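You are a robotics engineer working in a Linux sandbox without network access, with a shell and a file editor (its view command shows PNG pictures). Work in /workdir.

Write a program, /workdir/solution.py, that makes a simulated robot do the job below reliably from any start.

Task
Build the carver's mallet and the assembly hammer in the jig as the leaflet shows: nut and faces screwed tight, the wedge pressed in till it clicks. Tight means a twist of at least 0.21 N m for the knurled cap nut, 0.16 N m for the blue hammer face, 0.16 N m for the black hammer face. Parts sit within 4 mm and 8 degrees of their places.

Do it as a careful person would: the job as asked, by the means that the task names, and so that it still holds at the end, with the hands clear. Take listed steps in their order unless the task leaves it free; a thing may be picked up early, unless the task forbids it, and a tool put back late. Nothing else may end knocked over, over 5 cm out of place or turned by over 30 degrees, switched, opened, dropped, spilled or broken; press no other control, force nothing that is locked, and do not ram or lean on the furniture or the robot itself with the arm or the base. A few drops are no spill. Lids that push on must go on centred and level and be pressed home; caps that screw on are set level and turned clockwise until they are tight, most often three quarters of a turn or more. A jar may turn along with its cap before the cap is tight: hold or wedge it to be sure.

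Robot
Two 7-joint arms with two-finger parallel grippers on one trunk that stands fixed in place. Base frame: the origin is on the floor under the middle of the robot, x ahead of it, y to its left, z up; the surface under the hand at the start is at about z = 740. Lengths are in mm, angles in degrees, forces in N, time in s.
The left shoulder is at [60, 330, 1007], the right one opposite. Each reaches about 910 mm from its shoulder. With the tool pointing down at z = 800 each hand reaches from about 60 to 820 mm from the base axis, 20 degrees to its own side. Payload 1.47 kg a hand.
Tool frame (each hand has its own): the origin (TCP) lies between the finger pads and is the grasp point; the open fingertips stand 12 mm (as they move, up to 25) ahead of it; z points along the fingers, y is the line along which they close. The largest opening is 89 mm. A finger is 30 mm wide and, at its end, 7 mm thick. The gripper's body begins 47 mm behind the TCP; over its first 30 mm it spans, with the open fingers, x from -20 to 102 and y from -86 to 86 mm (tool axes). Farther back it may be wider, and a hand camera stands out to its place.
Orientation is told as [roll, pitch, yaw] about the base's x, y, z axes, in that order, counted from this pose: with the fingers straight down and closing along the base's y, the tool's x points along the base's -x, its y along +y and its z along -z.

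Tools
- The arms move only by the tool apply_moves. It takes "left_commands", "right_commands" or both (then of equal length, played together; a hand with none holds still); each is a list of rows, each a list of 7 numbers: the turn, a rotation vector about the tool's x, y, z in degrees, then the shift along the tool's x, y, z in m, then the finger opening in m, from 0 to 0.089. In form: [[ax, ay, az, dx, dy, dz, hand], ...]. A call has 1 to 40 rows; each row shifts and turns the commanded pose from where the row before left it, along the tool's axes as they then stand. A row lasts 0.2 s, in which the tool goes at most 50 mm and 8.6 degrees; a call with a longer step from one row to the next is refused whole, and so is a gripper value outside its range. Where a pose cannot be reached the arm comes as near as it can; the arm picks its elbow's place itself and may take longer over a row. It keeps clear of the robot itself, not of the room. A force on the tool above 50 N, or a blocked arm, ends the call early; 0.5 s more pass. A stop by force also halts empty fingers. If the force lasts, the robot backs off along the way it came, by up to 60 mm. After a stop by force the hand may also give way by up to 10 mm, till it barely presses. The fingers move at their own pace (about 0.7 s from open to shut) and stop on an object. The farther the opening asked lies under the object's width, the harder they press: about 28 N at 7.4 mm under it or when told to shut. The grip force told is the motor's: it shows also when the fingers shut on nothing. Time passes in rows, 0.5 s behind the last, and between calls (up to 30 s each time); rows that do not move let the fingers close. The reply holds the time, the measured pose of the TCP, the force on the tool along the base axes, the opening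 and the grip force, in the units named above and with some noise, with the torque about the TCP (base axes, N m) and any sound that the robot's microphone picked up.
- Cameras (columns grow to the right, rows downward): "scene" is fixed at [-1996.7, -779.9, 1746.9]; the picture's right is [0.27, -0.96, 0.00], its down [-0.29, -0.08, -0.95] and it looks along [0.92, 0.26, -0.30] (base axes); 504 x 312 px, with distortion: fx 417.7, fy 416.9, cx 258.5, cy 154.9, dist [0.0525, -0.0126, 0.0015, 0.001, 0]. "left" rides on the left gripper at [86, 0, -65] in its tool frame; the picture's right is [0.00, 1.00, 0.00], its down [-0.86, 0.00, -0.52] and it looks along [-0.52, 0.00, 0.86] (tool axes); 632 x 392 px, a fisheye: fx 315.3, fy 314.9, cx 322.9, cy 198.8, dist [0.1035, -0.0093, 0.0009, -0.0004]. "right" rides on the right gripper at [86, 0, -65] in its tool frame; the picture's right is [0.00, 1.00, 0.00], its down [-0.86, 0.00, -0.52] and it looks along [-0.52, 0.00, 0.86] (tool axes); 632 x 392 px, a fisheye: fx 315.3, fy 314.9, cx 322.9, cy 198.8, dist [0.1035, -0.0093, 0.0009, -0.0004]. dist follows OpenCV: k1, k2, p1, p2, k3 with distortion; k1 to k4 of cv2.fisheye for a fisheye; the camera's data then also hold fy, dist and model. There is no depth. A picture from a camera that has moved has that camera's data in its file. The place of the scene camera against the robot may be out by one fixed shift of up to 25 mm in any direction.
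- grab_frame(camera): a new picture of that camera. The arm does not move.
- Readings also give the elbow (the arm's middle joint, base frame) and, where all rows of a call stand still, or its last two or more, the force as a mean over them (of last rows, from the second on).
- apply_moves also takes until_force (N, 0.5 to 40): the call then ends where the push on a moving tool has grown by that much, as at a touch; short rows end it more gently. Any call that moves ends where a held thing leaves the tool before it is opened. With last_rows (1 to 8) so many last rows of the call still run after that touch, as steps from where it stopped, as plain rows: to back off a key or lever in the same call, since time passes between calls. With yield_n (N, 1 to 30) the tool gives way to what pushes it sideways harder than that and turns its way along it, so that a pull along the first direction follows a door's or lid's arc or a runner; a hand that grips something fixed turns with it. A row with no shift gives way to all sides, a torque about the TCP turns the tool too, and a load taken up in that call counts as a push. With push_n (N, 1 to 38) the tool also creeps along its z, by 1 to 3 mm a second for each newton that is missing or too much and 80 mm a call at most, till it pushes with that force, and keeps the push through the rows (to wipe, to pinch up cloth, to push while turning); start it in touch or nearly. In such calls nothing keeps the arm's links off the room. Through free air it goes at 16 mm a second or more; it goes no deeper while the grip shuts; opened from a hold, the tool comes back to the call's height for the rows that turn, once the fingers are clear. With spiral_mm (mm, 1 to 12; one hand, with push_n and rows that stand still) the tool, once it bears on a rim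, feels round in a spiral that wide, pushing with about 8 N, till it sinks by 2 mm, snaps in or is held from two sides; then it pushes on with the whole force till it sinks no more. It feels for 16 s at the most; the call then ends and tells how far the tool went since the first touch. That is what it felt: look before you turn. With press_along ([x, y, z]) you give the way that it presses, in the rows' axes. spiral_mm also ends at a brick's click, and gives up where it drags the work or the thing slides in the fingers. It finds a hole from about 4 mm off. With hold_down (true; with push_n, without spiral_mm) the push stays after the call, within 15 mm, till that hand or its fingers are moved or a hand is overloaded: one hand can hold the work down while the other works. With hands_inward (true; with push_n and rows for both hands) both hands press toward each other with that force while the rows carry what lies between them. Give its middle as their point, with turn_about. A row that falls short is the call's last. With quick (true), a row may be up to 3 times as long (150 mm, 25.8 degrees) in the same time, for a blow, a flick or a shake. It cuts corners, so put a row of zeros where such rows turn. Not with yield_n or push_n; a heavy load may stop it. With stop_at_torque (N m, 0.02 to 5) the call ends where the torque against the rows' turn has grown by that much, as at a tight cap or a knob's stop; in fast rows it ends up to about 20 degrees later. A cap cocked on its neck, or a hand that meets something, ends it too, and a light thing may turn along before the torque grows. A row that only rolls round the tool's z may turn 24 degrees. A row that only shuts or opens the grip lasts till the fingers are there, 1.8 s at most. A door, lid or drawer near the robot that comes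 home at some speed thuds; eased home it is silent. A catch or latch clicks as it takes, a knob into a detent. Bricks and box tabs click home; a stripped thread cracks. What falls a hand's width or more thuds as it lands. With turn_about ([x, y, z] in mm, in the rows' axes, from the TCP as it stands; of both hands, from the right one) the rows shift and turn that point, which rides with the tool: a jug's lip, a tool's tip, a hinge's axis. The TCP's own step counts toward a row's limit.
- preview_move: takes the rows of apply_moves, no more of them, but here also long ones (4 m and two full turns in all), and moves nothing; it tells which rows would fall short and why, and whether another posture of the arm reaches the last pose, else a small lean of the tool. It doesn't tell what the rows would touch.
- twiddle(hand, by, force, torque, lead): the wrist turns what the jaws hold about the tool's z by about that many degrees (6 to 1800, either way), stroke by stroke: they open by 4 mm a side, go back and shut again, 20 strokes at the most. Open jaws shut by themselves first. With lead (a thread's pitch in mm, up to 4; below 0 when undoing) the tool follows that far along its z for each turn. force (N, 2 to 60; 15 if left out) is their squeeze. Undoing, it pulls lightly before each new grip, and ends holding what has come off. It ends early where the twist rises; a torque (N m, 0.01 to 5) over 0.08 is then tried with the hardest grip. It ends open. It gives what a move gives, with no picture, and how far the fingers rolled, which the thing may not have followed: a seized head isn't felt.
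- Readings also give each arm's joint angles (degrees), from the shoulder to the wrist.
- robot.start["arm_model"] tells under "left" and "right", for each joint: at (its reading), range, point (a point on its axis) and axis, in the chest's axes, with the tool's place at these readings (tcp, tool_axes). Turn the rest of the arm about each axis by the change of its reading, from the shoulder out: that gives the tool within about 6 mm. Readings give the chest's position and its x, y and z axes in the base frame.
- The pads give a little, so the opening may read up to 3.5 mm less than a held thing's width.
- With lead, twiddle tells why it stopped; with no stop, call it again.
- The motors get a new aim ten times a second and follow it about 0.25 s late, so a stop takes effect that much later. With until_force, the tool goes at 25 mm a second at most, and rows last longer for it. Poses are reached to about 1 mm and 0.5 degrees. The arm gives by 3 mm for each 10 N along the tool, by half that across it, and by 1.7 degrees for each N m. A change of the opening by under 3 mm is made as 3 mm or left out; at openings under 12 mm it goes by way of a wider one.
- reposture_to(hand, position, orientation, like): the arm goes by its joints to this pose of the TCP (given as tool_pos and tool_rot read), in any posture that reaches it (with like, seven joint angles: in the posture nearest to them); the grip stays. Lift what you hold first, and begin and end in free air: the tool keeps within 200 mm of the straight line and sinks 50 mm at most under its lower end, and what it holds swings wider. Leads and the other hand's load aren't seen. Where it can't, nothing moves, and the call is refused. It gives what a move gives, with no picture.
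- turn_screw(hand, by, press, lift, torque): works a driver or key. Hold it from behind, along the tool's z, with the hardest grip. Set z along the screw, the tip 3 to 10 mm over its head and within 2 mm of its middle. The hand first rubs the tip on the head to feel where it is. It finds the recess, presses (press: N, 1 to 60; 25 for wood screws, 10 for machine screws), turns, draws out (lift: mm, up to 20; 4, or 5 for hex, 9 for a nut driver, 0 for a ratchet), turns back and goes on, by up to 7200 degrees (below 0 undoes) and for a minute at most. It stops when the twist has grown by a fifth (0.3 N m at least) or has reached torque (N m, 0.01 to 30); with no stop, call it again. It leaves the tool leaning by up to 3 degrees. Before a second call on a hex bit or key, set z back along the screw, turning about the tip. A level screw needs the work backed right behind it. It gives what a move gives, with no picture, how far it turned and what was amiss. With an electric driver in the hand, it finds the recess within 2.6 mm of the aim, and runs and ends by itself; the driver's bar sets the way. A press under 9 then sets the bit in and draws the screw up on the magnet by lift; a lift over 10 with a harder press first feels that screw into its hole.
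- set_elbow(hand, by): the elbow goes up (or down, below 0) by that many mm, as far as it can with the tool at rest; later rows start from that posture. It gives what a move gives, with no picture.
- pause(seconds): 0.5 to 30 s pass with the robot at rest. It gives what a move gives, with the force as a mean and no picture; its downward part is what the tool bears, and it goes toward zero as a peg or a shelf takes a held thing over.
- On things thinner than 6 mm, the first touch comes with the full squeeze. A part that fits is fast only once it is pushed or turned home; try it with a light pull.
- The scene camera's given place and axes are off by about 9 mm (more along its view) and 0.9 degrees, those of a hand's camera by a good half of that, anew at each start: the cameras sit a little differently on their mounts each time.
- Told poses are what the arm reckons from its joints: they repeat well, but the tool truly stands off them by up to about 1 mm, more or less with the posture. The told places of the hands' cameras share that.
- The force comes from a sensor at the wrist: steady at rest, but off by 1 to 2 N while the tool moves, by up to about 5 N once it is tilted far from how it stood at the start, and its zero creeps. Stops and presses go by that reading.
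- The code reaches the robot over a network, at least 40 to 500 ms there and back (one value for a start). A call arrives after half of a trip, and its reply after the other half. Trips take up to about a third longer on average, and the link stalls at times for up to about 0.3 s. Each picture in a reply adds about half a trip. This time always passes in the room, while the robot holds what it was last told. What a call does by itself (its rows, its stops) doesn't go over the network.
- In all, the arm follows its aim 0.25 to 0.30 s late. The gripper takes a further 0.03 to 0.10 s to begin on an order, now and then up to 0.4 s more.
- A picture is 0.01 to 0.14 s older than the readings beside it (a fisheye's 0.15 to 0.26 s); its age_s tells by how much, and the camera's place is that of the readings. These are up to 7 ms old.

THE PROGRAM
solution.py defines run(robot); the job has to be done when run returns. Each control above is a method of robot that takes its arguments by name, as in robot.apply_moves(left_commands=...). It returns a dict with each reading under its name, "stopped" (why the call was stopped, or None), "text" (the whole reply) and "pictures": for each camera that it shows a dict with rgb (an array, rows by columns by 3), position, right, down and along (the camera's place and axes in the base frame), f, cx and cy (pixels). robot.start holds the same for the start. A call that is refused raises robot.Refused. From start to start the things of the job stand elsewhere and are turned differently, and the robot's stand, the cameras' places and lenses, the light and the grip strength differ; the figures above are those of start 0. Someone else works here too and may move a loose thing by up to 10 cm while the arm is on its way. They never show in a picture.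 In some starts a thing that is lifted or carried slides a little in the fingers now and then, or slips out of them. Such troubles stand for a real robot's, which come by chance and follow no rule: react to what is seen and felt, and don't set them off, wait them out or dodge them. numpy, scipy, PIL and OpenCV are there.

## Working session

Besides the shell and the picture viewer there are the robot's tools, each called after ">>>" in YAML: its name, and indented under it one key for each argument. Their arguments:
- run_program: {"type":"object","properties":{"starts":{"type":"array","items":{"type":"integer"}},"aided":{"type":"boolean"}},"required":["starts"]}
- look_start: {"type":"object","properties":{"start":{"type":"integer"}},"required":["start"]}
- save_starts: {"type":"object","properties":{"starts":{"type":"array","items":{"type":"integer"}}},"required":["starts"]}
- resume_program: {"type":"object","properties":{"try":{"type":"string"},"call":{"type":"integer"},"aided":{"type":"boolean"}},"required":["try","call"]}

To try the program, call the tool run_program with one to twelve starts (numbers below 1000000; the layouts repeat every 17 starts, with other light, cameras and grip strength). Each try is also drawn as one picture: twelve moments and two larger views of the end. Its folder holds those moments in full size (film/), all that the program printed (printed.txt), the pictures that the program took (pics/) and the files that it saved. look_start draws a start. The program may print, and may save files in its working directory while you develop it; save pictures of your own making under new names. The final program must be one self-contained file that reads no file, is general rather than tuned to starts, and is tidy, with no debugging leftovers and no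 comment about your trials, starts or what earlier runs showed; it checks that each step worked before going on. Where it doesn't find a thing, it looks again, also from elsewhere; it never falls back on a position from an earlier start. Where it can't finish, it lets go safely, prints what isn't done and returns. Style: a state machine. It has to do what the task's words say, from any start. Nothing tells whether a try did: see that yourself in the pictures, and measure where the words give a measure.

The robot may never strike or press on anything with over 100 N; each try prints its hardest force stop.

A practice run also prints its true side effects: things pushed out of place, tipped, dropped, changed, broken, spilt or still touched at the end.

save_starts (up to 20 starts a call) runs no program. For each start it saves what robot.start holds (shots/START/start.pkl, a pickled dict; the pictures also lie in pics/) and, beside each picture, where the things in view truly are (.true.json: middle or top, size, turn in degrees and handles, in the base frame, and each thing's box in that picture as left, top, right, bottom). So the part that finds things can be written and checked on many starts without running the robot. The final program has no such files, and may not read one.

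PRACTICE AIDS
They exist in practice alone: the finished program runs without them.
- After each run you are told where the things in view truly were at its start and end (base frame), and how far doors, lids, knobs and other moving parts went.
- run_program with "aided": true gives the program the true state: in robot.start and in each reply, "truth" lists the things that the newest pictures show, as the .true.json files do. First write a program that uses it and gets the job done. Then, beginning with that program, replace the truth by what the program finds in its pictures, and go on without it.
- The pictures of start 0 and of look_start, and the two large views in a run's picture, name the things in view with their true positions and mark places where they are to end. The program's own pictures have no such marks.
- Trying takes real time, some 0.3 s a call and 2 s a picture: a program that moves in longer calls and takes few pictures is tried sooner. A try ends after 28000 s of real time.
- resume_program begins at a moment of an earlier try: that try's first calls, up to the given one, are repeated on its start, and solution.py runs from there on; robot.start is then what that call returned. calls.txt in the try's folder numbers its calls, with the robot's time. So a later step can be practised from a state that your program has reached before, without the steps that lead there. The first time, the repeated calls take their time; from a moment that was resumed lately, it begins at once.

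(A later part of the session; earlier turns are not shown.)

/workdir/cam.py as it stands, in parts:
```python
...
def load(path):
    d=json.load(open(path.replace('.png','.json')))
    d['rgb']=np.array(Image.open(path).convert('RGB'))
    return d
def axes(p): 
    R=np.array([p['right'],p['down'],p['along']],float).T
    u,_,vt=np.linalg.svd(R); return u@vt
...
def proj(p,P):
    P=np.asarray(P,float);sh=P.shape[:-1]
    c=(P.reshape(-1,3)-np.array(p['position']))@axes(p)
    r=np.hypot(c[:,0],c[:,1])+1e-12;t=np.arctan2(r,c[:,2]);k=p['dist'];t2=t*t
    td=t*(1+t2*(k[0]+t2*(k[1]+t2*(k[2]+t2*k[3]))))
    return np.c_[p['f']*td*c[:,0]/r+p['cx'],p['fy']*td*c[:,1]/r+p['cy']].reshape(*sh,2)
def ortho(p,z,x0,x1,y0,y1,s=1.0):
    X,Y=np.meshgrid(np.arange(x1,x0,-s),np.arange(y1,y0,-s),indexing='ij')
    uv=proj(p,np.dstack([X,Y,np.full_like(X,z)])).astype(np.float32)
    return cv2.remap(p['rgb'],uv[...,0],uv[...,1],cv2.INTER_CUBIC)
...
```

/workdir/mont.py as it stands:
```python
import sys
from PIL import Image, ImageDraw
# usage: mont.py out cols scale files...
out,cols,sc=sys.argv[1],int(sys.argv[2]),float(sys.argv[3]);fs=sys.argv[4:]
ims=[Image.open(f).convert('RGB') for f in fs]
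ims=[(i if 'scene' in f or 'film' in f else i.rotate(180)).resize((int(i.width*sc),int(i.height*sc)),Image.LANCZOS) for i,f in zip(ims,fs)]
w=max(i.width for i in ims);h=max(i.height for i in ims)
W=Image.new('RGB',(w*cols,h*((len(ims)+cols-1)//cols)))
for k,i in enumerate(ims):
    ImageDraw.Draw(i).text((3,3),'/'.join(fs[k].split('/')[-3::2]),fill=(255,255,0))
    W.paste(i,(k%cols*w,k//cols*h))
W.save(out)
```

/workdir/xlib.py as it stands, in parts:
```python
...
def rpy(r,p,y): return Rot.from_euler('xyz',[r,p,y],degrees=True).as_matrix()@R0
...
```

```bash
cd /workdir; D=$(ls -d runs/* | tail -1); head -60 $D/printed.txt | cut -c1-250; grep -v None $D/printed.txt | tail -n +22 | cut -c1-400; ls $D/pics | grep png | tr '\n' ' '
```

```text
repo [ 330  480 1100] [  0.   0. 180.] [-29. -32.  -0. 125.  -0.  88. -29.] left t 3.3 [329.3, 480.6, 1100.1] [0.1, 0.2, -180.0] F [-0.1, 0.1, -0.3] M [-0.01, -0.01, 0.0] o 88.8 0.0 J [-29.8, -32.5, 0.3, 124.6, 0.3, 87.7, -29.5] None
time: 3.3
left_tool_pos: [329.3, 480.6, 1100.1]
left_tool_rot: [0.1, 0.2, -180.0]
left_contact_force: [-0.1, 0.1, -0.3]
left_moment: [-0.01, -0.01, 0.0]
left_opening: 88.8
left_grasp_force: 0.0
left_joint angles: [-29.8, -32.5, 0.3, 124.6, 0.3, 87.7, -29.5]
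left_elbow: [-38.0, 274.0, 1282.0]
right_tool_pos: [412.1, -209.3, 1073.0]
right_tool_rot: [-0.2, -0.1, 0.4]
right_contact_force: [0.1, -0.2, 0.1]
right_moment: [0.02, 0.01, 0.0]
right_opening: 88.8
right_grasp_force: 0.2
right_joint angles: [79.3, -32.9, -45.1, 119.0, -22.9, 85.9, -139.4]
right_elbow: [73.1, -463.0, 1273.0]
chest position: [0.1, -0.2, 1007.1]
chest axes: [[1.0, 0.0, 0.0], [0.0, 1.0, -0.0001], [0.0, 0.0001, 1.0]]
repo [ 500 -200 1000] [  0.   0. 180.] [ 17.  -3.  -0. 115.  -0.  68.  17.] right t 7.2 [500.3, -199.7, 999.9] [0.2, 0.0, 179.8] F [0.0, 0.0, 0.0] M [0.0, 0.0, 0.0] o 88.8 0.0 J [22.3, -3.1, -5.6, 115.0, -0.5, 68.2, 17.0] None
zero right t 8.0 [500.1, -199.7, 1000.3] [0.2, 0.0, 179.9] F [-0.3, -0.1, 0.3] M [0.02, -0.04, 0.0] o 88.8 0.1 J [22.3, -3.2, -5.6, 115.0, -0.5, 68.2, 17.0] None
zero right t 8.8 [500.1, -199.7, 1000.3] [0.2, 0.0, 179.9] F [-0.2, 0.0, 0.0] M [0.02, -0.04, 0.01] o 88.8 0.0 J [22.3, -3.2, -5.6, 115.0, -0.5, 68.2, 17.0] None
zero right t 9.7 [500.1, -199.7, 1000.3] [0.2, 0.0, 179.9] F [-0.1, 0.0, 0.1] M [0.01, -0.01, 0.0] o 88.8 0.2 J [22.3, -3.2, -5.6, 115.0, -0.5, 68.2, 17.0] None
pause right t 10.8 [500.1, -199.7, 1000.3] [0.2, 0.0, 179.9] F [0.1, 0.0, 0.1] M [0.0, 0.02, 0.0] o 88.8 0.0 J [22.3, -3.2, -5.6, 115.0, -0.5, 68.2, 17.0] None
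x.5 right t 11.6 [500.1, -199.7, 1000.3] [0.2, 0.0, 179.9] F [0.1, 0.0, 0.2] M [0.01, 0.02, 0.0] o 88.8 0.1 J [22.3, -3.2, -5.6, 115.0, -0.5, 68.2, 17.0] None
x.5 right t 12.4 [501.0, -199.6, 1000.1] [0.2, 0.0, 179.9] F [-0.1, 0.0, 0.2] M [0.0, -0.01, 0.0] o 88.8 0.1 J [22.3, -3.0, -5.6, 114.8, -0.5, 68.2, 17.0] None
x.5 right t 13.3 [501.0, -199.6, 1000.1] [0.2, 0.0, 179.9] F [-0.3, 0.0, 0.2] M [0.01, -0.04, 0.0] o 88.8 0.0 J [22.3, -3.0, -5.6, 114.8, -0.5, 68.2, 17.0] None
x.5 right t 14.1 [502.3, -200.4, 1000.3] [0.2, 0.0, 179.9] F [-0.1, 0.0, 0.2] M [0.01, -0.02, 0.0] o 88.8 0.0 J [22.2, -2.8, -5.7, 114.6, -0.5, 68.2, 16.8] None
x.5 right t 14.9 [502.2, -200.3, 1000.3] [0.2, 0.0, 179.9] F [-0.1, 0.0, 0.2] M [0.02, -0.03, 0.01] o 88.8 0.1 J [22.2, -2.8, -5.7, 114.6, -0.5, 68.2, 16.8] None
x20 right t 15.8 [522.8, -200.0, 1000.1] [0.2, 0.0, 179.9] F [0.2, 0.1, 0.0] M [-0.01, 0.02, 0.01] o 88.8 0.0 J [21.7, 1.1, -6.0, 110.2, 0.0, 68.8, 15.8] None
x-20 right t 16.6 [502.5, -200.0, 999.7] [0.2, 0.1, 179.9] F [0.0, -0.1, 0.4] M [0.01, 0.01, 0.0] o 88.8 0.1 J [22.1, -2.7, -5.5, 114.6, -0.5, 68.1, 16.8] None
x20 right t 17.4 [522.6, -200.4, 1000.4] [0.2, 0.0, 179.9] F [0.3, 0.1, 0.1] M [-0.01, 0.01, 0.0] o 88.8 0.1 J [21.6, 1.0, -5.9, 110.3, -0.1, 68.8, 15.8] None
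x-20 right t 18.3 [502.6, -199.8, 999.8] [0.2, 0.1, 179.9] F [0.1, 0.0, -0.2] M [0.01, 0.01, 0.0] o 88.8 0.0 J [21.9, -2.7, -5.4, 114.6, -0.5, 68.1, 16.8] None
x20 right t 19.1 [522.7, -199.9, 1000.0] [0.2, 0.0, 179.9] F [0.1, -0.1, 0.3] M [0.03, -0.01, 0.01] o 88.8 0.0 J [21.4, 1.0, -5.7, 110.3, -0.1, 68.8, 15.9] None
x-20 right t 19.9 [502.5, -199.7, 1000.1] [0.2, 0.1, 179.9] F [-0.1, 0.0, 0.5] M [0.01, -0.02, -0.01] o 88.8 0.1 J [21.8, -2.8, -5.2, 114.6, -0.5, 68.1, 16.8] None
z3 right t 20.8 [502.3, -199.8, 996.7] [0.2, 0.0, 179.9] F [0.1, -0.1, -0.1] M [0.03, 0.0, 0.01] o 88.8 0.1 J [21.8, -2.6, -5.2, 115.0, -0.5, 67.7, 16.8] None
z3 right t 21.6 [502.5, -200.0, 993.7] [0.2, 0.0, 179.9] F [0.0, 0.3, 0.3] M [-0.04, -0.01, 0.01] o 88.8 0.1 J [21.7, -2.5, -5.2, 115.3, -0.4, 67.2, 16.8] None
z3 right t 22.4 [502.4, -199.9, 991.3] [0.2, 0.0, 179.9] F [-0.1, -0.2, 0.5] M [0.03, -0.02, 0.01] o 88.8 0.0 J [21.7, -2.4, -5.2, 115.6, -0.4, 66.8, 16.8] None
z3 right t 23.3 [502.7, -199.6, 988.0] [0.2, 0.0, 179.9] F [-0.2, -0.1, 0.3] M [0.03, -0.04, 0.0] o 88.8 0.1 J [21.7, -2.3, -5.2, 116.0, -0.4, 66.3, 16.8] None
z10 right t 24.9 [502.6, -199.6, 977.8] [0.2, 0.0, 179.9] F [0.0, 0.1, 0.2] M [-0.02, 0.01, 0.01] o 88.8 0.1 J [21.7, -1.9, -5.1, 117.3, -0.4, 64.6, 16.8] None
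z10 right t 26.6 [502.3, -199.9, 967.8] [0.2, 0.0, 179.9] F [0.3, 0.1, 0.2] M [-0.01, 0.04, 0.01] o 88.8 0.1 J [21.6, -1.5, -5.1, 118.5, -0.3, 63.1, 16.8] None
z10 right t 28.2 [502.6, -199.9, 958.3] [0.2, 0.0, 179.9] F [-0.2, 0.2, 0.3] M [-0.01, -0.03, 0.01] o 88.8 0.1 J [21.6, -1.0, -5.1, 119.5, -0.3, 61.5, 16.7] None
refused [699.61 -50.   977.48] it found no way there; nothing moved (np.float64(978.9779600004754), array([ 23.63900126,  68.56196353,   0.12265249,   8.15946643,
        -0.11172593, 102.6327586 ,  23.68159403]), np.float64(9.788217897348355))
repo [578.9 -50.  960.7] [  0.  30. 180.] [ 32.   8.  -0. 117. -30.  32.  54.] right t 29.9 [578.9, -50.6, 960.8] [0.0, 30.1, -179.9] F [-0.2, -0.3, 0.1] M [0.05, -0.03, 0.04] o 88.8 0.1 J [30.7, 8.4, 0.7, 117.4, -30.1, 31.5, 54.0] None
repo [637.3 -76.6 960.9] [  0.  10. 130.] [ 27.  31.   0.  77. -10.  70.  80.] right t 31.8 [637.8, -77.1, 960.5] [-0.1, 10.0, 129.9] F [-0.1, 0.1, 0.2] M [-0.01, -0.02, 0.01] o 88.8 0.1 J [28.8, 30.6, -2.5, 77.4, -9.0, 69.9, 79.7] None
repo [ 615.  -119.1  951.8] [ 0.  0. 90.] [ 21.  25.   0.  87.  -0.  69. 111.] right t 33.5 [614.8, -119.1, 951.8] [-0.1, -0.1, 89.8] F [0.1, 0.3, 0.5] M [-0.03, 0.0, -0.01] o 88.8 0.1 J [21.3, 24.6, -0.6, 86.9, 0.3, 68.4, 110.8] None
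refused [615.         -13.54765273 940.65731753] it found no way there; nothing moved (np.float64(1160.1458441001182), array([ 42.08992791,  67.94108896, -16.99497338,  18.41568317,
        -9.47978085, 111.17795678, 120.73659197]), np.float64(11.403069364657242))
repo [588.4 -72.3 960.9] [ 0. 10. 40.] [ 27.  33.  -0.  71.  -2.  86. 167.] right t 35.8 [588.0, -72.7, 960.9] [-0.1, 9.9, 40.0] F [0.1, 0.0, -0.2] M [0.01, 0.0, 0.01] o 88.8 0.1 J [27.8, 32.7, -1.3, 71.5, -1.7, 85.4, 166.9] None
repo [637.3 -23.4 960.9] [   0.   10. -130.] [ 27.  30.   0.  80.   4.  61. -25.] right t 40.5 [637.0, -23.7, 960.9] [0.0, 10.2, -130.0] F [0.0, -0.2, 0.2] M [0.04, 0.0, 0.0] o 88.8 0.2 J [24.3, 29.4, 3.3, 80.8, 2.7, 60.5, -24.1] None
repo [615.  -86.5 940.7] [  0.  30. -90.] [ 15.  22.  -0.  98.  35.  57. -94.] right t 42.9 [615.1, -86.6, 940.8] [0.3, 30.0, -89.8] F [0.2, -0.2, 0.0] M [0.04, 0.01, 0.02] o 88.8 0.1 J [14.5, 22.0, 0.1, 97.6, 35.0, 57.3, -94.1] None
repo [615.   19.1 951.8] [  0.   0. -90.] [ 32.  40.   0.  63.  -0.  77. -58.] right t 44.6 [615.6, 18.6, 951.5] [-0.1, 0.0, -90.2] F [0.5, 0.4, -0.3] M [-0.04, 0.09, 0.0] o 88.8 0.1 J [31.8, 40.1, 0.5, 62.4, -0.2, 77.6, -57.6] None
repo [562.1  -5.6 951.8] [  0.   0. -40.] [  33.   26.   -0.   85.    0.   69. -107.] right t 46.6 [562.1, -5.7, 952.0] [0.1, 0.1, -40.1] F [0.1, 0.3, 0.0] M [-0.03, 0.01, 0.01] o 88.8 0.1 J [33.0, 25.6, -0.3, 85.4, 0.3, 69.0, -107.3] None
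refused [649.82901015 -59.33240514 960.65367245] it found no way there; nothing moved (np.float64(5396.9029600441645), array([  16.7978781 ,   72.40287316,   18.94988951,    6.86120322,
          0.4476574 ,  123.18821043, -137.18938544]), np.float64(53.77818773313894))
go [ 562.1   -5.7 1032. ] right t 48.1 [562.4, -5.5, 1031.8] [0.2, 0.1, -40.2] F [-0.3, 0.1, 0.1] M [-0.01, -0.05, 0.0] o 88.8 0.0 J [32.5, 25.0, 0.4, 73.1, 0.0, 81.7, -106.9] None
repo [ 584.7 -131.7  858. ] [  0.  10. -30.] [  18.   29.    0.   95.    8.   63. -136.] right t 49.5 [584.6, -131.2, 857.8] [-0.1, 10.1, -30.1] F [0.4, 0.1, 0.0] M [-0.03, 0.05, 0.02] o 88.8 0.0 J [16.4, 28.8, 1.9, 95.3, 7.4, 62.9, -135.5] None
repo [ 568.  -130.4  860.4] [  0.   0. -90.] [ 22.  21.  -0. 108.   0.  51. -69.] right t 51.9 [567.8, -130.3, 860.6] [0.2, -0.1, -90.2] F [0.0, -0.1, -0.2] M [0.02, -0.01, 0.0] o 88.8 0.2 J [21.7, 21.0, -0.2, 107.9, -0.1, 51.0, -68.3] None
refused [615.         -13.54765273 940.65731753] it found no way there; nothing moved (np.float64(1160.1458441001182), array([ 42.08992791,  67.94108896, -16.99497338,  18.41568317,
        -9.47978085, 111.17795678, 120.73659197]), np.float64(11.403069364657242))
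refused [649.82901015 -59.33240514 960.65367245] it found no way there; nothing moved (np.float64(5396.9029600441645), array([  16.7978781 ,   72.40287316,   18.94988951,    6.86120322,
          0.4476574 ,  123.18821043, -137.18938544]), np.float64(53.77818773313894))
refused [699.61 -50.   977.48] it found no way there; nothing moved (np.float64(5074.01262216399), array([30.55774817, 56.22063537,  0.58839608, 33.26195285, -0.50605921,
       89.29540245, 30.87175622]), np.float64(50.73272408325837))
refused [ 615.  -119.1  951.8] it found no way there; nothing moved (np.float64(1704.8444197448403), array([ 3.89871057e+01,  5.65736448e+01,  2.11887396e-02,  3.50223994e+01,
       -7.52115178e-03,  8.79062981e+01, -5.10233044e+01]), np.float64(17.04820974659694))
refused [615.         -86.45234727 940.65731753] it found no way there; nothing moved (np.float64(7182.13391799542), array([ 52.12388546,  60.1491983 , -22.34247652,  36.55482774,
        -2.42011886, 102.5608129 , 125.46600101]), np.float64(71.59065405817043))
refused [649.82901015 -40.66759486 960.65367245] it found no way there; nothing moved (np.float64(8938.136556274862), array([  20.98270121,   67.04488295,   21.82128119,   20.        ,
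          0.26021176,  112.54826988, -129.51040603]), np.float64(89.16237211553609))
000_left.png 000_right.png 000_scene.png 032_right.png 034_right.png 037_right.png 040_right.png 043_right.png 045_right.png 047_right.png 050_right.png 054_right.png 057_right.png 059_right.png 062_right.png 066_right.png 068_right.png 071_right.png 073_right.png 077_right.png 079_right.png 082_right.png 084_right.png 088_right.png 090_right.png 092_right.png 095_right.png 099_right.png 101_right.png 103_right.png 106_right.png 110_right.png 112_right.png 114_right.png 117_right.png 120_right.png 123_right.png 125_right.png 127_right.png 131_right.png 133_right.png 135_right.png 137_right.png 141_right.png 143_right.png 145_right.png 147_right.png 149_right.png 151_right.png 155_left.png 157_left.png 160_left.png 162_left.png 165_left.png 168_left.png 172_left.png 175_left.png 177_left.png 179_left.png 183_left.png 185_left.png 187_left.png 189_left.png 193_left.png 195_left.png 197_left.png 199_left.png 203_left.png 205_left.png 207_left.png 209_left.png 213_left.png 215_left.png 217_left.png 219_left.png 223_left.png 225_left.png 227_left.png 229_left.png 233_left.png 235_left.png 237_left.png 239_left.png 
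```

```bash
cd /workdir; P=runs/004_start0/pics; python3 mont.py v/a.png 4 0.78 $(ls $P/*_right.png | sed -n 10,41p); python3 mont.py v/b.png 4 0.78 $(ls $P/*_left.png | sed -n 8,35p); cat $P/239_left.true.json | python3 -c "
import json,sys
for t in json.load(sys.stdin)['things'][-2:]:print(t)"; grep -h -o '"name": "[a-z ]*\(rest\|block\|jig\)[^}]*' $P/*.true.json | cut -d'"' -f1-14 | sort | uniq -c
```

```text
cat: runs/004_start0/pics/239_left.true.json: No such file or directory
Traceback (most recent call last):
  File "<string>", line 3, in <module>
    for t in json.load(sys.stdin)['things'][-2:]:print(t)
             ~~~~~~~~~^^^^^^^^^^^
json.decoder.JSONDecodeError: Expecting value: line 1 column 1 (char 0)
grep: runs/004_start0/pics/*.true.json: No such file or directory
```

View /workdir/v/a.png

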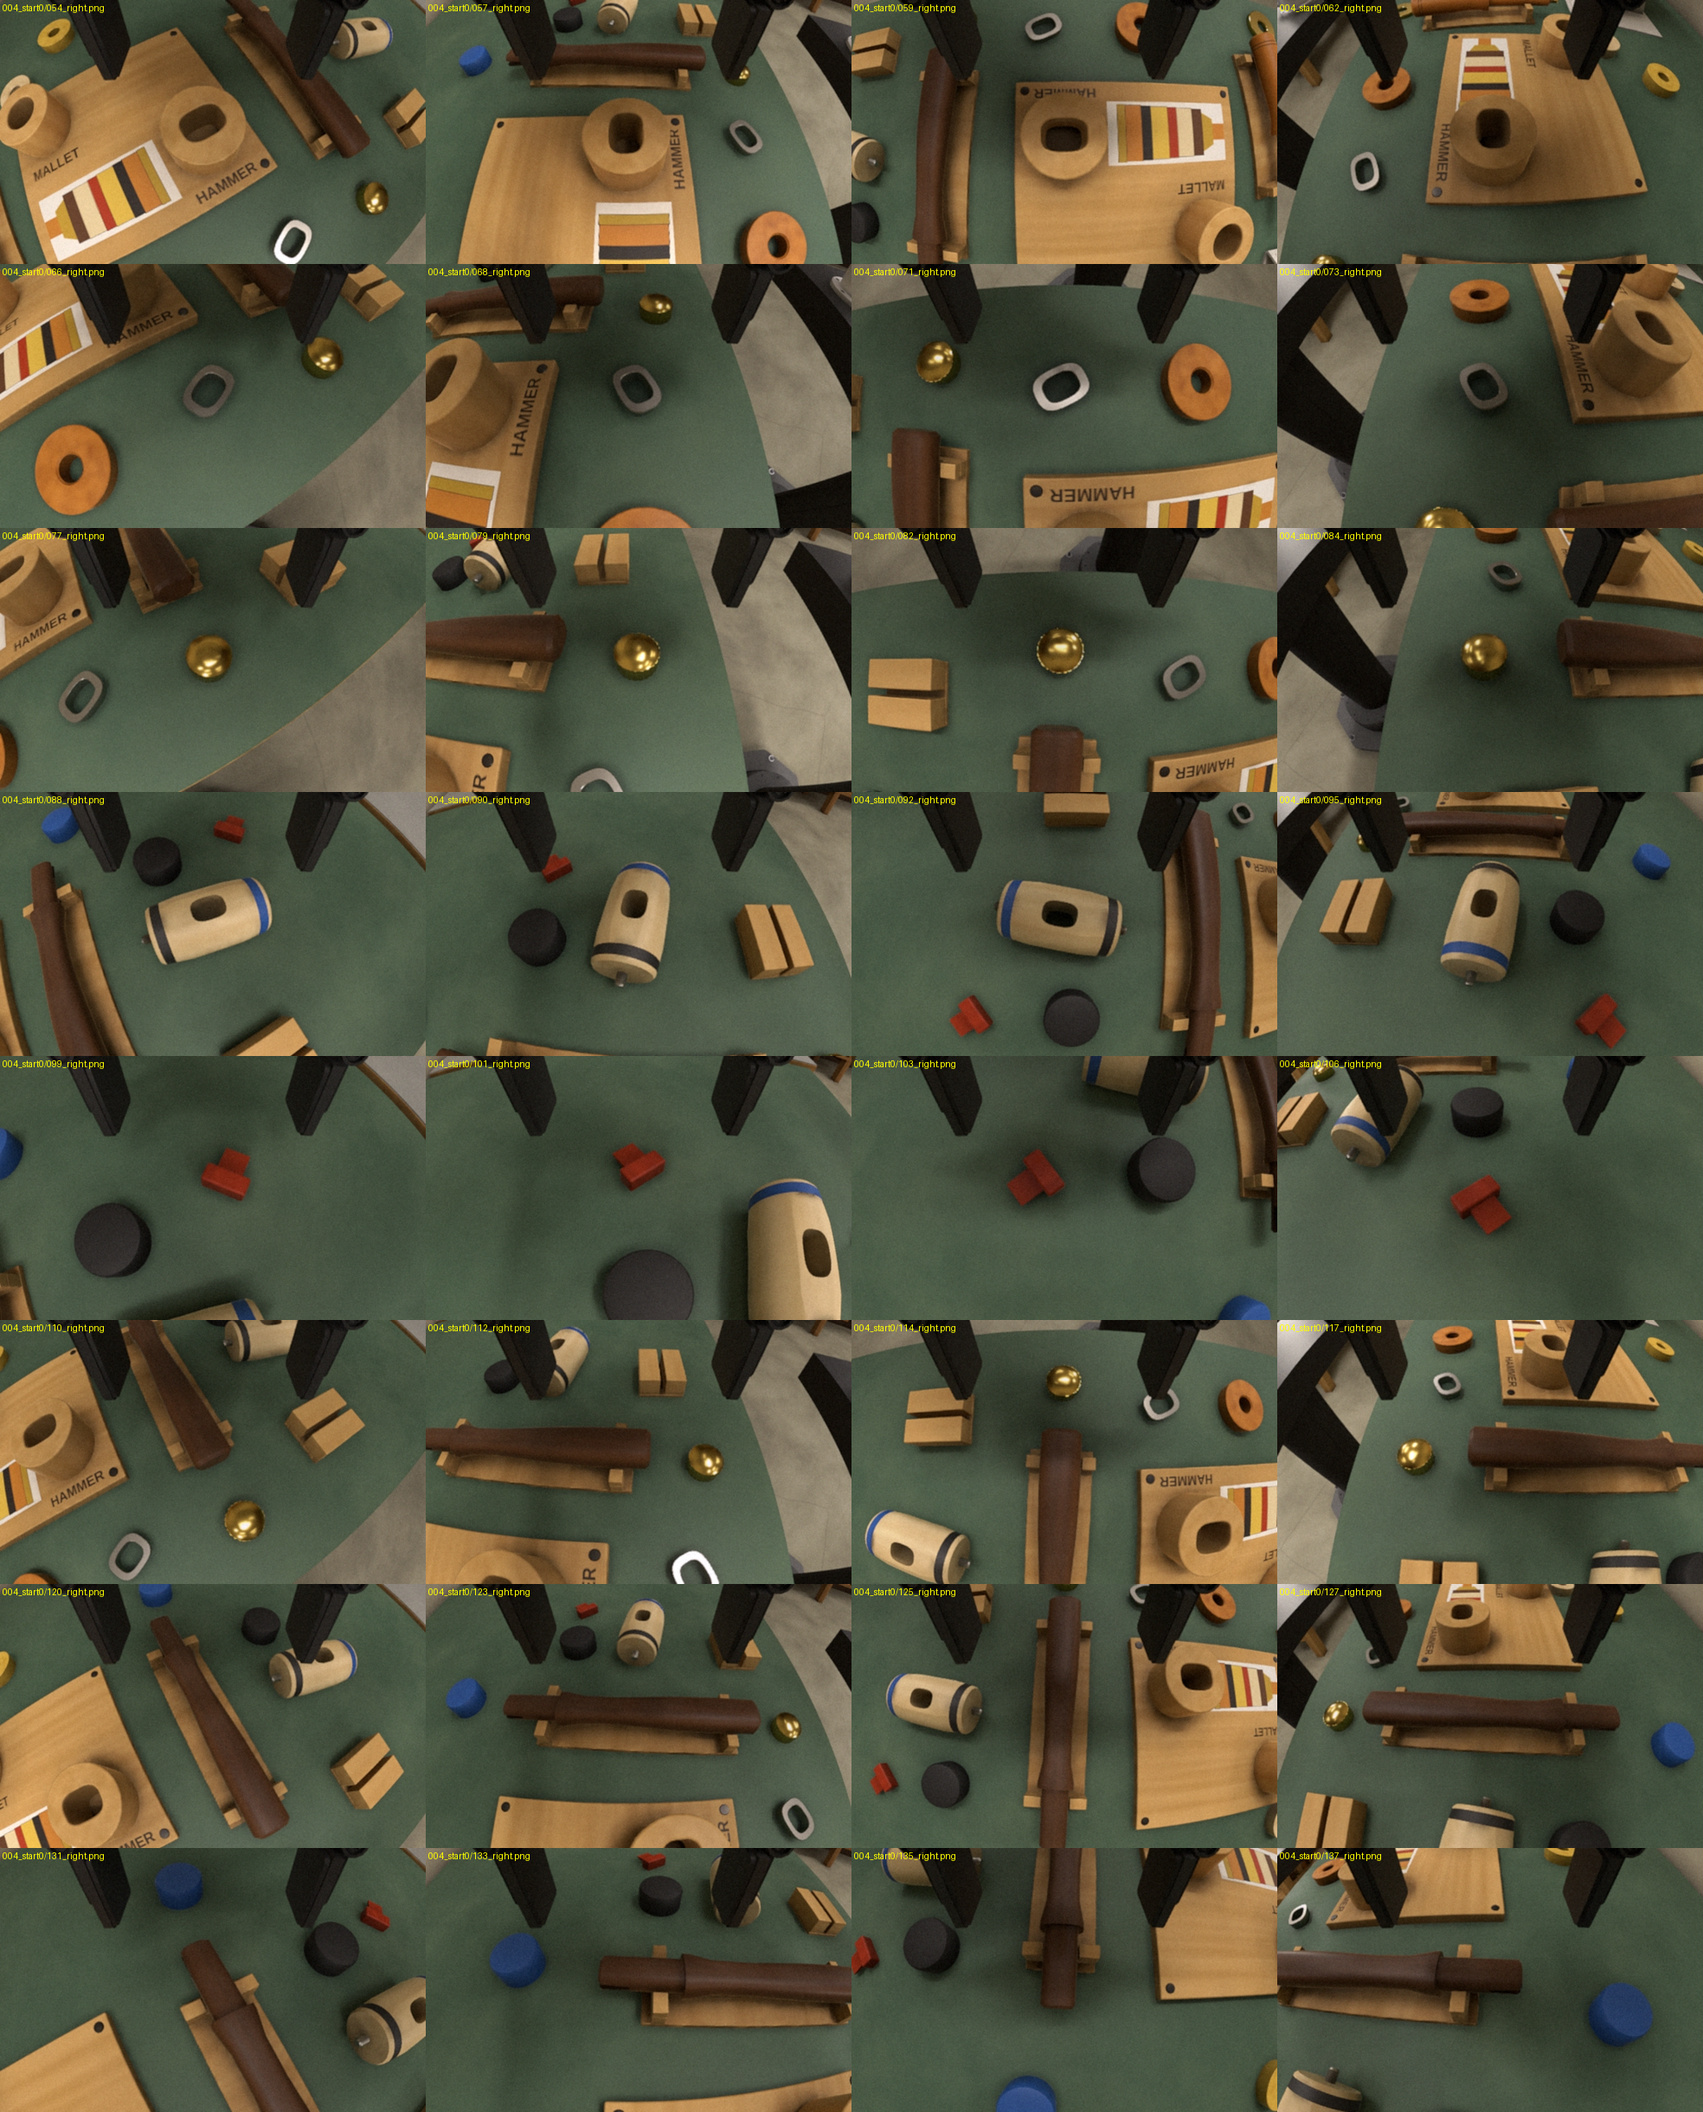

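View /workdir/v/b.png

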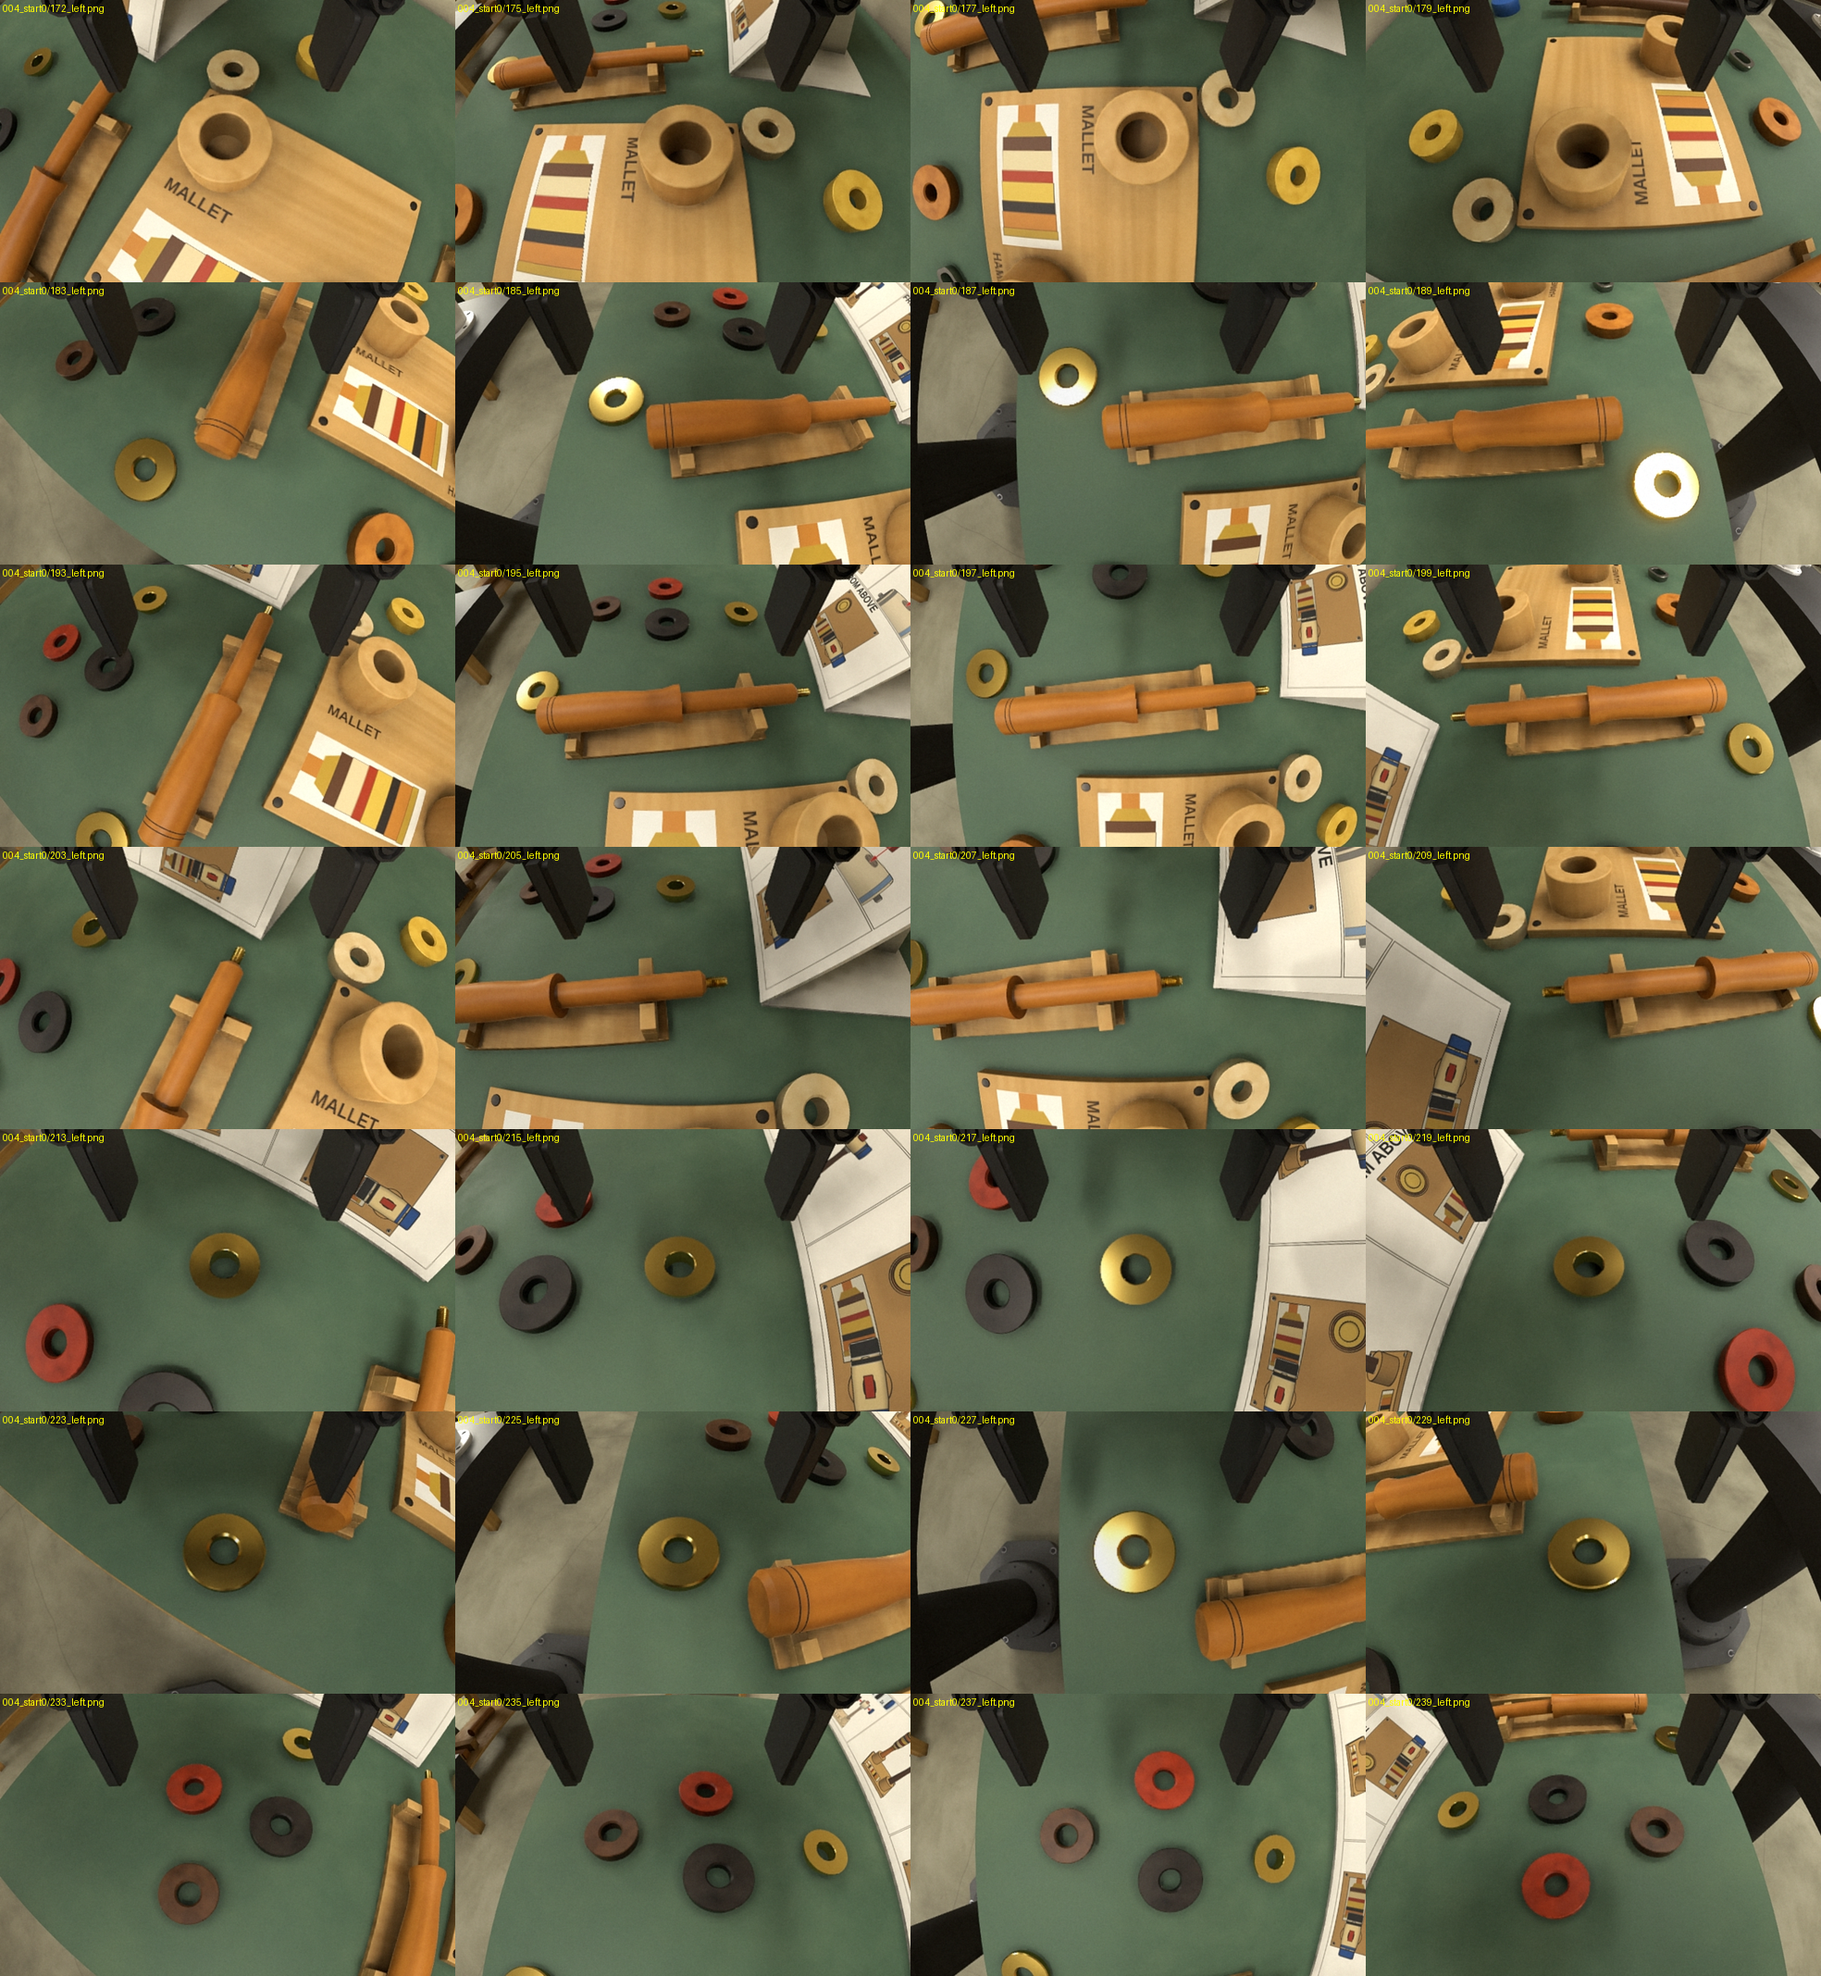

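```bash
cd /workdir; cat > ba0.py <<'E'
from cam import *
import glob,re,ast
from scipy.optimize import least_squares
from scipy.spatial.transform import Rotation as Rot
from xlib import rpy
np.set_printoptions(precision=2,suppress=True,linewidth=150)
fs=sorted(glob.glob('runs/004_start0/pics/*_[lr]*.png'))[2:]
P=[load(f) for f in fs]
L=[l for l in open('runs/004_start0/printed.txt') if l.startswith('repo')]
T=[]
for l in L:
    m=re.search(r' t [\d.]+ (\[.*?\]) (\[.*?\])',l);T.append((np.array(eval(m[1])),rpy(*eval(m[2]))))
for h in('left','right'):
  A=[]
  for p,f in zip(P,fs):
    if h not in f:continue
    t=min(T,key=lambda t:np.linalg.norm(t[0]+t[1]@[86,0,-65]-p['position'])+100*np.linalg.norm(t[1]@[-.517,0,.856]-p['along']))
    A.append(np.r_[t[1].T@(p['position']-t[0]),100*t[1].T@p['along'],100*t[1].T@p['right']])
  print(h,np.mean(A,0),np.std(A,0))
S=np.array([[523,-156,755],[523,54,755],[705,-156,755],[705,54,755.]])
obs=[]
for i,(p,f) in enumerate(zip(P,fs)):
    for j,s in enumerate(S):
        uv=proj(p,s)
        if not(15<uv[0]<617 and 15<uv[1]<377):continue
        o=ortho(p,755,s[0]-20,s[0]+20,s[1]-20,s[1]+20,0.5).astype(np.float32)
        g=o[...,0]-o[...,2]*.8
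        yy,xx=np.mgrid[-14:15,-14:15];r=np.hypot(xx,yy)*.5
        t=(r>4).astype(np.float32);m=(r<7).astype(np.float32)
        c=cv2.matchTemplate(g,t,cv2.TM_CCOEFF_NORMED,mask=m);c[~np.isfinite(c)]=0
        a,b=np.unravel_index(c.argmax(),c.shape)
        if c[a,b]<0.8 or not(0<a<c.shape[0]-1 and 0<b<c.shape[1]-1):continue
        da=.5*(c[a-1,b]-c[a+1,b])/(c[a-1,b]-2*c[a,b]+c[a+1,b]);db=.5*(c[a,b-1]-c[a,b+1])/(c[a,b-1]-2*c[a,b]+c[a,b+1])
        obs.append((i,j,proj(p,[s[0]+20-(a+da+14)*.5,s[1]+20-(b+db+14)*.5,755])))
print(len(obs))
def corr(p,c):
    q=dict(p);R=axes(p);R2=R@Rot.from_rotvec(np.radians(c[3:6])).as_matrix()
    q['position']=p['position']+R@c[:3];q['right'],q['down'],q['along']=R2.T
    q['f']=p['f']+c[6];q['fy']=p['fy']+c[6];q['cx']=p['cx']+c[7];q['cy']=p['cy']+c[8];q['dist']=np.array(p['dist'])+[c[9]/100,0,0,0]
    return q
for w in (100,0.01):
    def res(x):
        return np.r_[np.concatenate([proj(corr(P[i],x[12:22] if 'left' in fs[i] else x[22:]),x[3*j:3*j+3])-uv for i,j,uv in obs]),w*x[18:22],w*x[28:32]]
    r=least_squares(res,np.r_[S.ravel(),np.zeros(20)],loss='soft_l1',f_scale=.5)
    print(r.x[:12].reshape(4,3),r.x[12:].reshape(2,10),np.median(abs(r.fun)),r.fun.std(),sep='\n')
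    if w==100:pickle.dump(r.x,open('ba0.pkl','wb'))
E
python3 ba0.py
```

```text
left [ 86.04  -0.3  -64.38 -51.73   0.07  85.58   0.09 100.    -0.02] [0.57 0.78 0.25 0.11 0.12 0.07 0.09 0.   0.13]
right [ 86.28  -0.1  -64.47 -51.72   0.02  85.59   0.1  100.     0.03] [0.53 0.52 0.18 0.13 0.11 0.08 0.09 0.   0.11]
107
[[ 527.19 -155.03  751.05]
 [ 529.72   57.12  750.98]
 [ 709.8  -154.97  750.58]
 [ 711.58   56.88  751.23]]
[[ 0.21 -0.46  6.85 -0.55  0.38  0.37  0.   -0.   -0.   -0.  ]
 [ 0.14 -3.63  2.2  -0.56  0.04  0.61 -0.   -0.   -0.   -0.  ]]
0.5117236795242945
1.188549153219274
[[ 527.15 -155.    751.05]
 [ 529.74   57.12  750.78]
 [ 709.82 -155.04  750.74]
 [ 711.63   56.71  750.95]]
[[-0.3  -1.15  7.08 -0.06 -0.09  0.39  0.74 -3.35 -3.47 -0.5 ]
 [-0.64 -3.66  2.26 -0.38 -0.7   0.64  0.38 -5.33 -1.01 -0.35]]
0.5158991633246188
1.1648260639028027
```

```bash
cd /workdir; cat >> ba0.py <<'E'
print('--- camera from tool reading')
CA=np.array([[0,1,0],[-.8559,0,-.5172],[-.5172,0,.8559]]).T
for p,f in zip(P,fs):
    t=min(T,key=lambda t:np.linalg.norm(t[0]+t[1]@[86,0,-65]-p['position'])+100*np.linalg.norm(t[1]@[-.517,0,.856]-p['along']))
    n=t[0]+t[1]@[86.3,0,-64.4]
    if f[-14:]<'080' and 'right' in f or '14' in f[-14:]:print(f[-13:],p['position']-n,np.degrees(Rot.from_matrix(axes(p)@(t[1]@CA).T).as_rotvec()),p['age_s'])
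    p['position']=n;p['right'],p['down'],p['along']=(t[1]@CA).T
for w in (100,0.01):
    r=least_squares(res,np.r_[S.ravel(),np.zeros(20)],loss='soft_l1',f_scale=.5)
    print(r.x[:12].reshape(4,3),r.x[12:].reshape(2,10),np.median(abs(r.fun)),r.fun.std(),sep='\n')
E
python3 ba0.py | sed -n '/---/,$p'; grep -A7 'repo \[ 400 -550' runs/004_start0/printed.txt | cut -c1-200
```

```text
--- camera from tool reading
032_right.png [-0.87  0.43  0.  ] [0.12 0.07 0.12] 0.225
034_right.png [-0.66  0.59  0.19] [0.04 0.04 0.13] 0.251
037_right.png [-0.59  0.11  0.45] [0.02 0.   0.15] 0.247
040_right.png [-0.68  0.14 -0.28] [0.13 0.05 0.07] 0.231
043_right.png [-0.67  0.47  0.04] [ 0.05 -0.    0.  ] 0.251
045_right.png [-0.61  0.16 -0.02] [0.09 0.09 0.09] 0.245
047_right.png [-0.91  0.5   0.3 ] [0.13 0.07 0.17] 0.234
050_right.png [-0.7   0.57  0.15] [0.14 0.05 0.03] 0.236
054_right.png [-0.52 -0.64  0.06] [ 0.05  0.04 -0.05] 0.244
057_right.png [-0.48  0.29  0.25] [0.09 0.07 0.09] 0.241
059_right.png [-0.83  0.38 -0.13] [0.05 0.   0.03] 0.24
062_right.png [-0.36  0.1   0.  ] [0.1  0.01 0.15] 0.241
066_right.png [-0.42  0.63  0.02] [0.11 0.09 0.05] 0.236
068_right.png [-0.86  0.2   0.  ] [0.13 0.06 0.03] 0.222
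071_right.png [-0.66  0.3  -0.05] [0.13 0.06 0.11] 0.249
073_right.png [-0.41  0.51 -0.05] [0.08 0.   0.14] 0.229
077_right.png [-0.57  0.65  0.06] [0.05 0.1  0.05] 0.232
079_right.png [-0.56  0.3   0.1 ] [0.11 0.04 0.08] 0.223
082_right.png [-1.03  0.29 -0.06] [ 0.09 -0.02  0.06] 0.235
084_right.png [-0.51  0.5   0.  ] [ 0.04 -0.    0.09] 0.241
088_right.png [-0.52  0.38 -0.09] [ 0.1  -0.02  0.05] 0.224
090_right.png [-0.64  0.29  0.15] [0.12 0.01 0.09] 0.228
092_right.png [-1.03  0.59 -0.16] [0.07 0.05 0.1 ] 0.228
095_right.png [-0.88  0.1   0.1 ] [0.05 0.   0.06] 0.249
099_right.png [-0.43  0.41  0.09] [0.06 0.07 0.06] 0.234
101_right.png [-0.6   0.09 -0.05] [ 0.1  -0.    0.02] 0.221
103_right.png [-0.7  -0.42 -0.04] [0.03 0.07 0.02] 0.228
106_right.png [-0.63  0.42  0.2 ] [0.04 0.04 0.11] 0.225
110_right.png [-0.8   0.37 -0.14] [0.11 0.01 0.05] 0.238
112_right.png [-0.76  0.31 -0.05] [0.07 0.05 0.06] 0.221
114_right.png [-0.83  0.16 -0.13] [0.08 0.05 0.03] 0.247
117_right.png [-0.79  0.21 -0.05] [0.11 0.03 0.08] 0.252
120_right.png [-0.61  0.05  0.44] [ 0.09 -0.01  0.  ] 0.227
123_right.png [-0.85  0.39  0.15] [0.05 0.01 0.14] 0.237
125_right.png [-0.8   0.1  -0.14] [0.04 0.05 0.07] 0.234
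127_right.png [-1.14  0.01 -0.05] [ 0.06  0.01 -0.1 ] 0.248
131_right.png [-0.85  0.32  0.09] [0.14 0.09 0.06] 0.229
133_right.png [-0.71  0.61 -0.05] [0.04 0.01 0.09] 0.247
135_right.png [-0.56  0.2  -0.45] [0.04 0.05 0.05] 0.221
137_right.png [-0.77  0.01 -0.05] [ 0.05 -0.    0.07] 0.237
141_right.png [-0.07  0.06 -0.  ] [0.03 0.12 0.02] 0.252
143_right.png [-0.07  0.16 -0.  ] [0.03 0.12 0.02] 0.25
145_right.png [-0.07  0.16 -0.  ] [0.03 0.12 0.02] 0.238
147_right.png [-0.07  0.16 -0.  ] [0.03 0.12 0.02] 0.227
149_right.png [-0.07  0.16 -0.  ] [0.03 0.12 0.02] 0.225
151_right.png [-0.07  0.16 -0.  ] [0.03 0.12 0.02] 0.224
[[ 527.96 -155.65  751.6 ]
 [ 529.12   56.41  751.35]
 [ 710.35 -155.6   751.35]
 [ 711.16   56.35  751.58]]
[[ 0.32  0.05  6.29 -0.45  0.37  0.27  0.   -0.   -0.   -0.  ]
 [ 0.1  -3.53  1.8  -0.61  0.07  0.5  -0.   -0.   -0.   -0.  ]]
0.46518940534920716
0.7343301493566833
[[ 527.92 -155.62  751.43]
 [ 529.13   56.36  751.21]
 [ 710.35 -155.65  751.41]
 [ 711.17   56.21  751.42]]
[[-0.08 -0.53  6.16 -0.13 -0.05  0.27  0.83 -2.9  -2.46 -0.26]
 [-0.42 -3.78  2.24 -0.3  -0.4   0.52  0.32 -3.39 -1.97 -0.66]]
0.4048101259981536
0.7068761955022418
repo [ 400 -550 1000] [  0.   0. 180.] [-33. -14.  -0. 126.  -0.  68. -33.] right t 168.5 [399.2, -550.2, 999.8] [-0.1, 0.2, 179.9] F [-0.4, 0.1, 0.0] M [0.0, -0.06, 0.01] o 88.8 0.2 J [-30.7, -13.7, 
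grip right t 169.3 [399.6, -550.2, 999.8] [-0.1, 0.1, 179.9] F [-0.2, 0.2, 0.0] M [-0.02, -0.04, 0.01] o 88.8 0.0 J [-30.6, -13.6, -2.2, 125.7, -0.4, 67.8, -32.4] None
grip right t 170.7 [399.6, -550.1, 999.8] [-0.1, 0.1, 179.9] F [0.0, 0.0, 0.1] M [0.01, 0.0, 0.02] o 69.9 0.1 J [-30.6, -13.6, -2.2, 125.7, -0.4, 67.8, -32.4] None
grip right t 171.8 [399.6, -550.1, 999.8] [-0.1, 0.1, 179.9] F [-0.1, 0.2, 0.1] M [-0.01, -0.02, 0.01] o 50.0 0.0 J [-30.6, -13.6, -2.2, 125.7, -0.4, 67.8, -32.4] None
grip right t 173.0 [399.6, -550.1, 999.8] [-0.1, 0.1, 179.9] F [-0.2, 0.0, 0.1] M [0.02, -0.05, 0.01] o 30.0 0.2 J [-30.6, -13.6, -2.2, 125.7, -0.4, 67.8, -32.4] None
grip right t 174.2 [399.6, -550.1, 999.8] [-0.1, 0.1, 179.9] F [-0.2, 0.1, -0.2] M [0.01, -0.04, 0.01] o 14.9 0.0 J [-30.6, -13.6, -2.2, 125.7, -0.4, 67.8, -32.4] None
grip right t 175.3 [399.6, -550.1, 999.8] [-0.1, 0.1, 179.9] F [-0.3, 0.2, 0.2] M [-0.01, -0.07, 0.01] o 0.0 22.6 J [-30.6, -13.6, -2.2, 125.7, -0.4, 67.8, -32.4] None
refused [699.61 -50.   977.48] it found no way there; nothing moved (np.float64(5074.01262216399), array([30.55774817, 56.22063537,  0.58839608, 33.26195285, -0.50605921,
```

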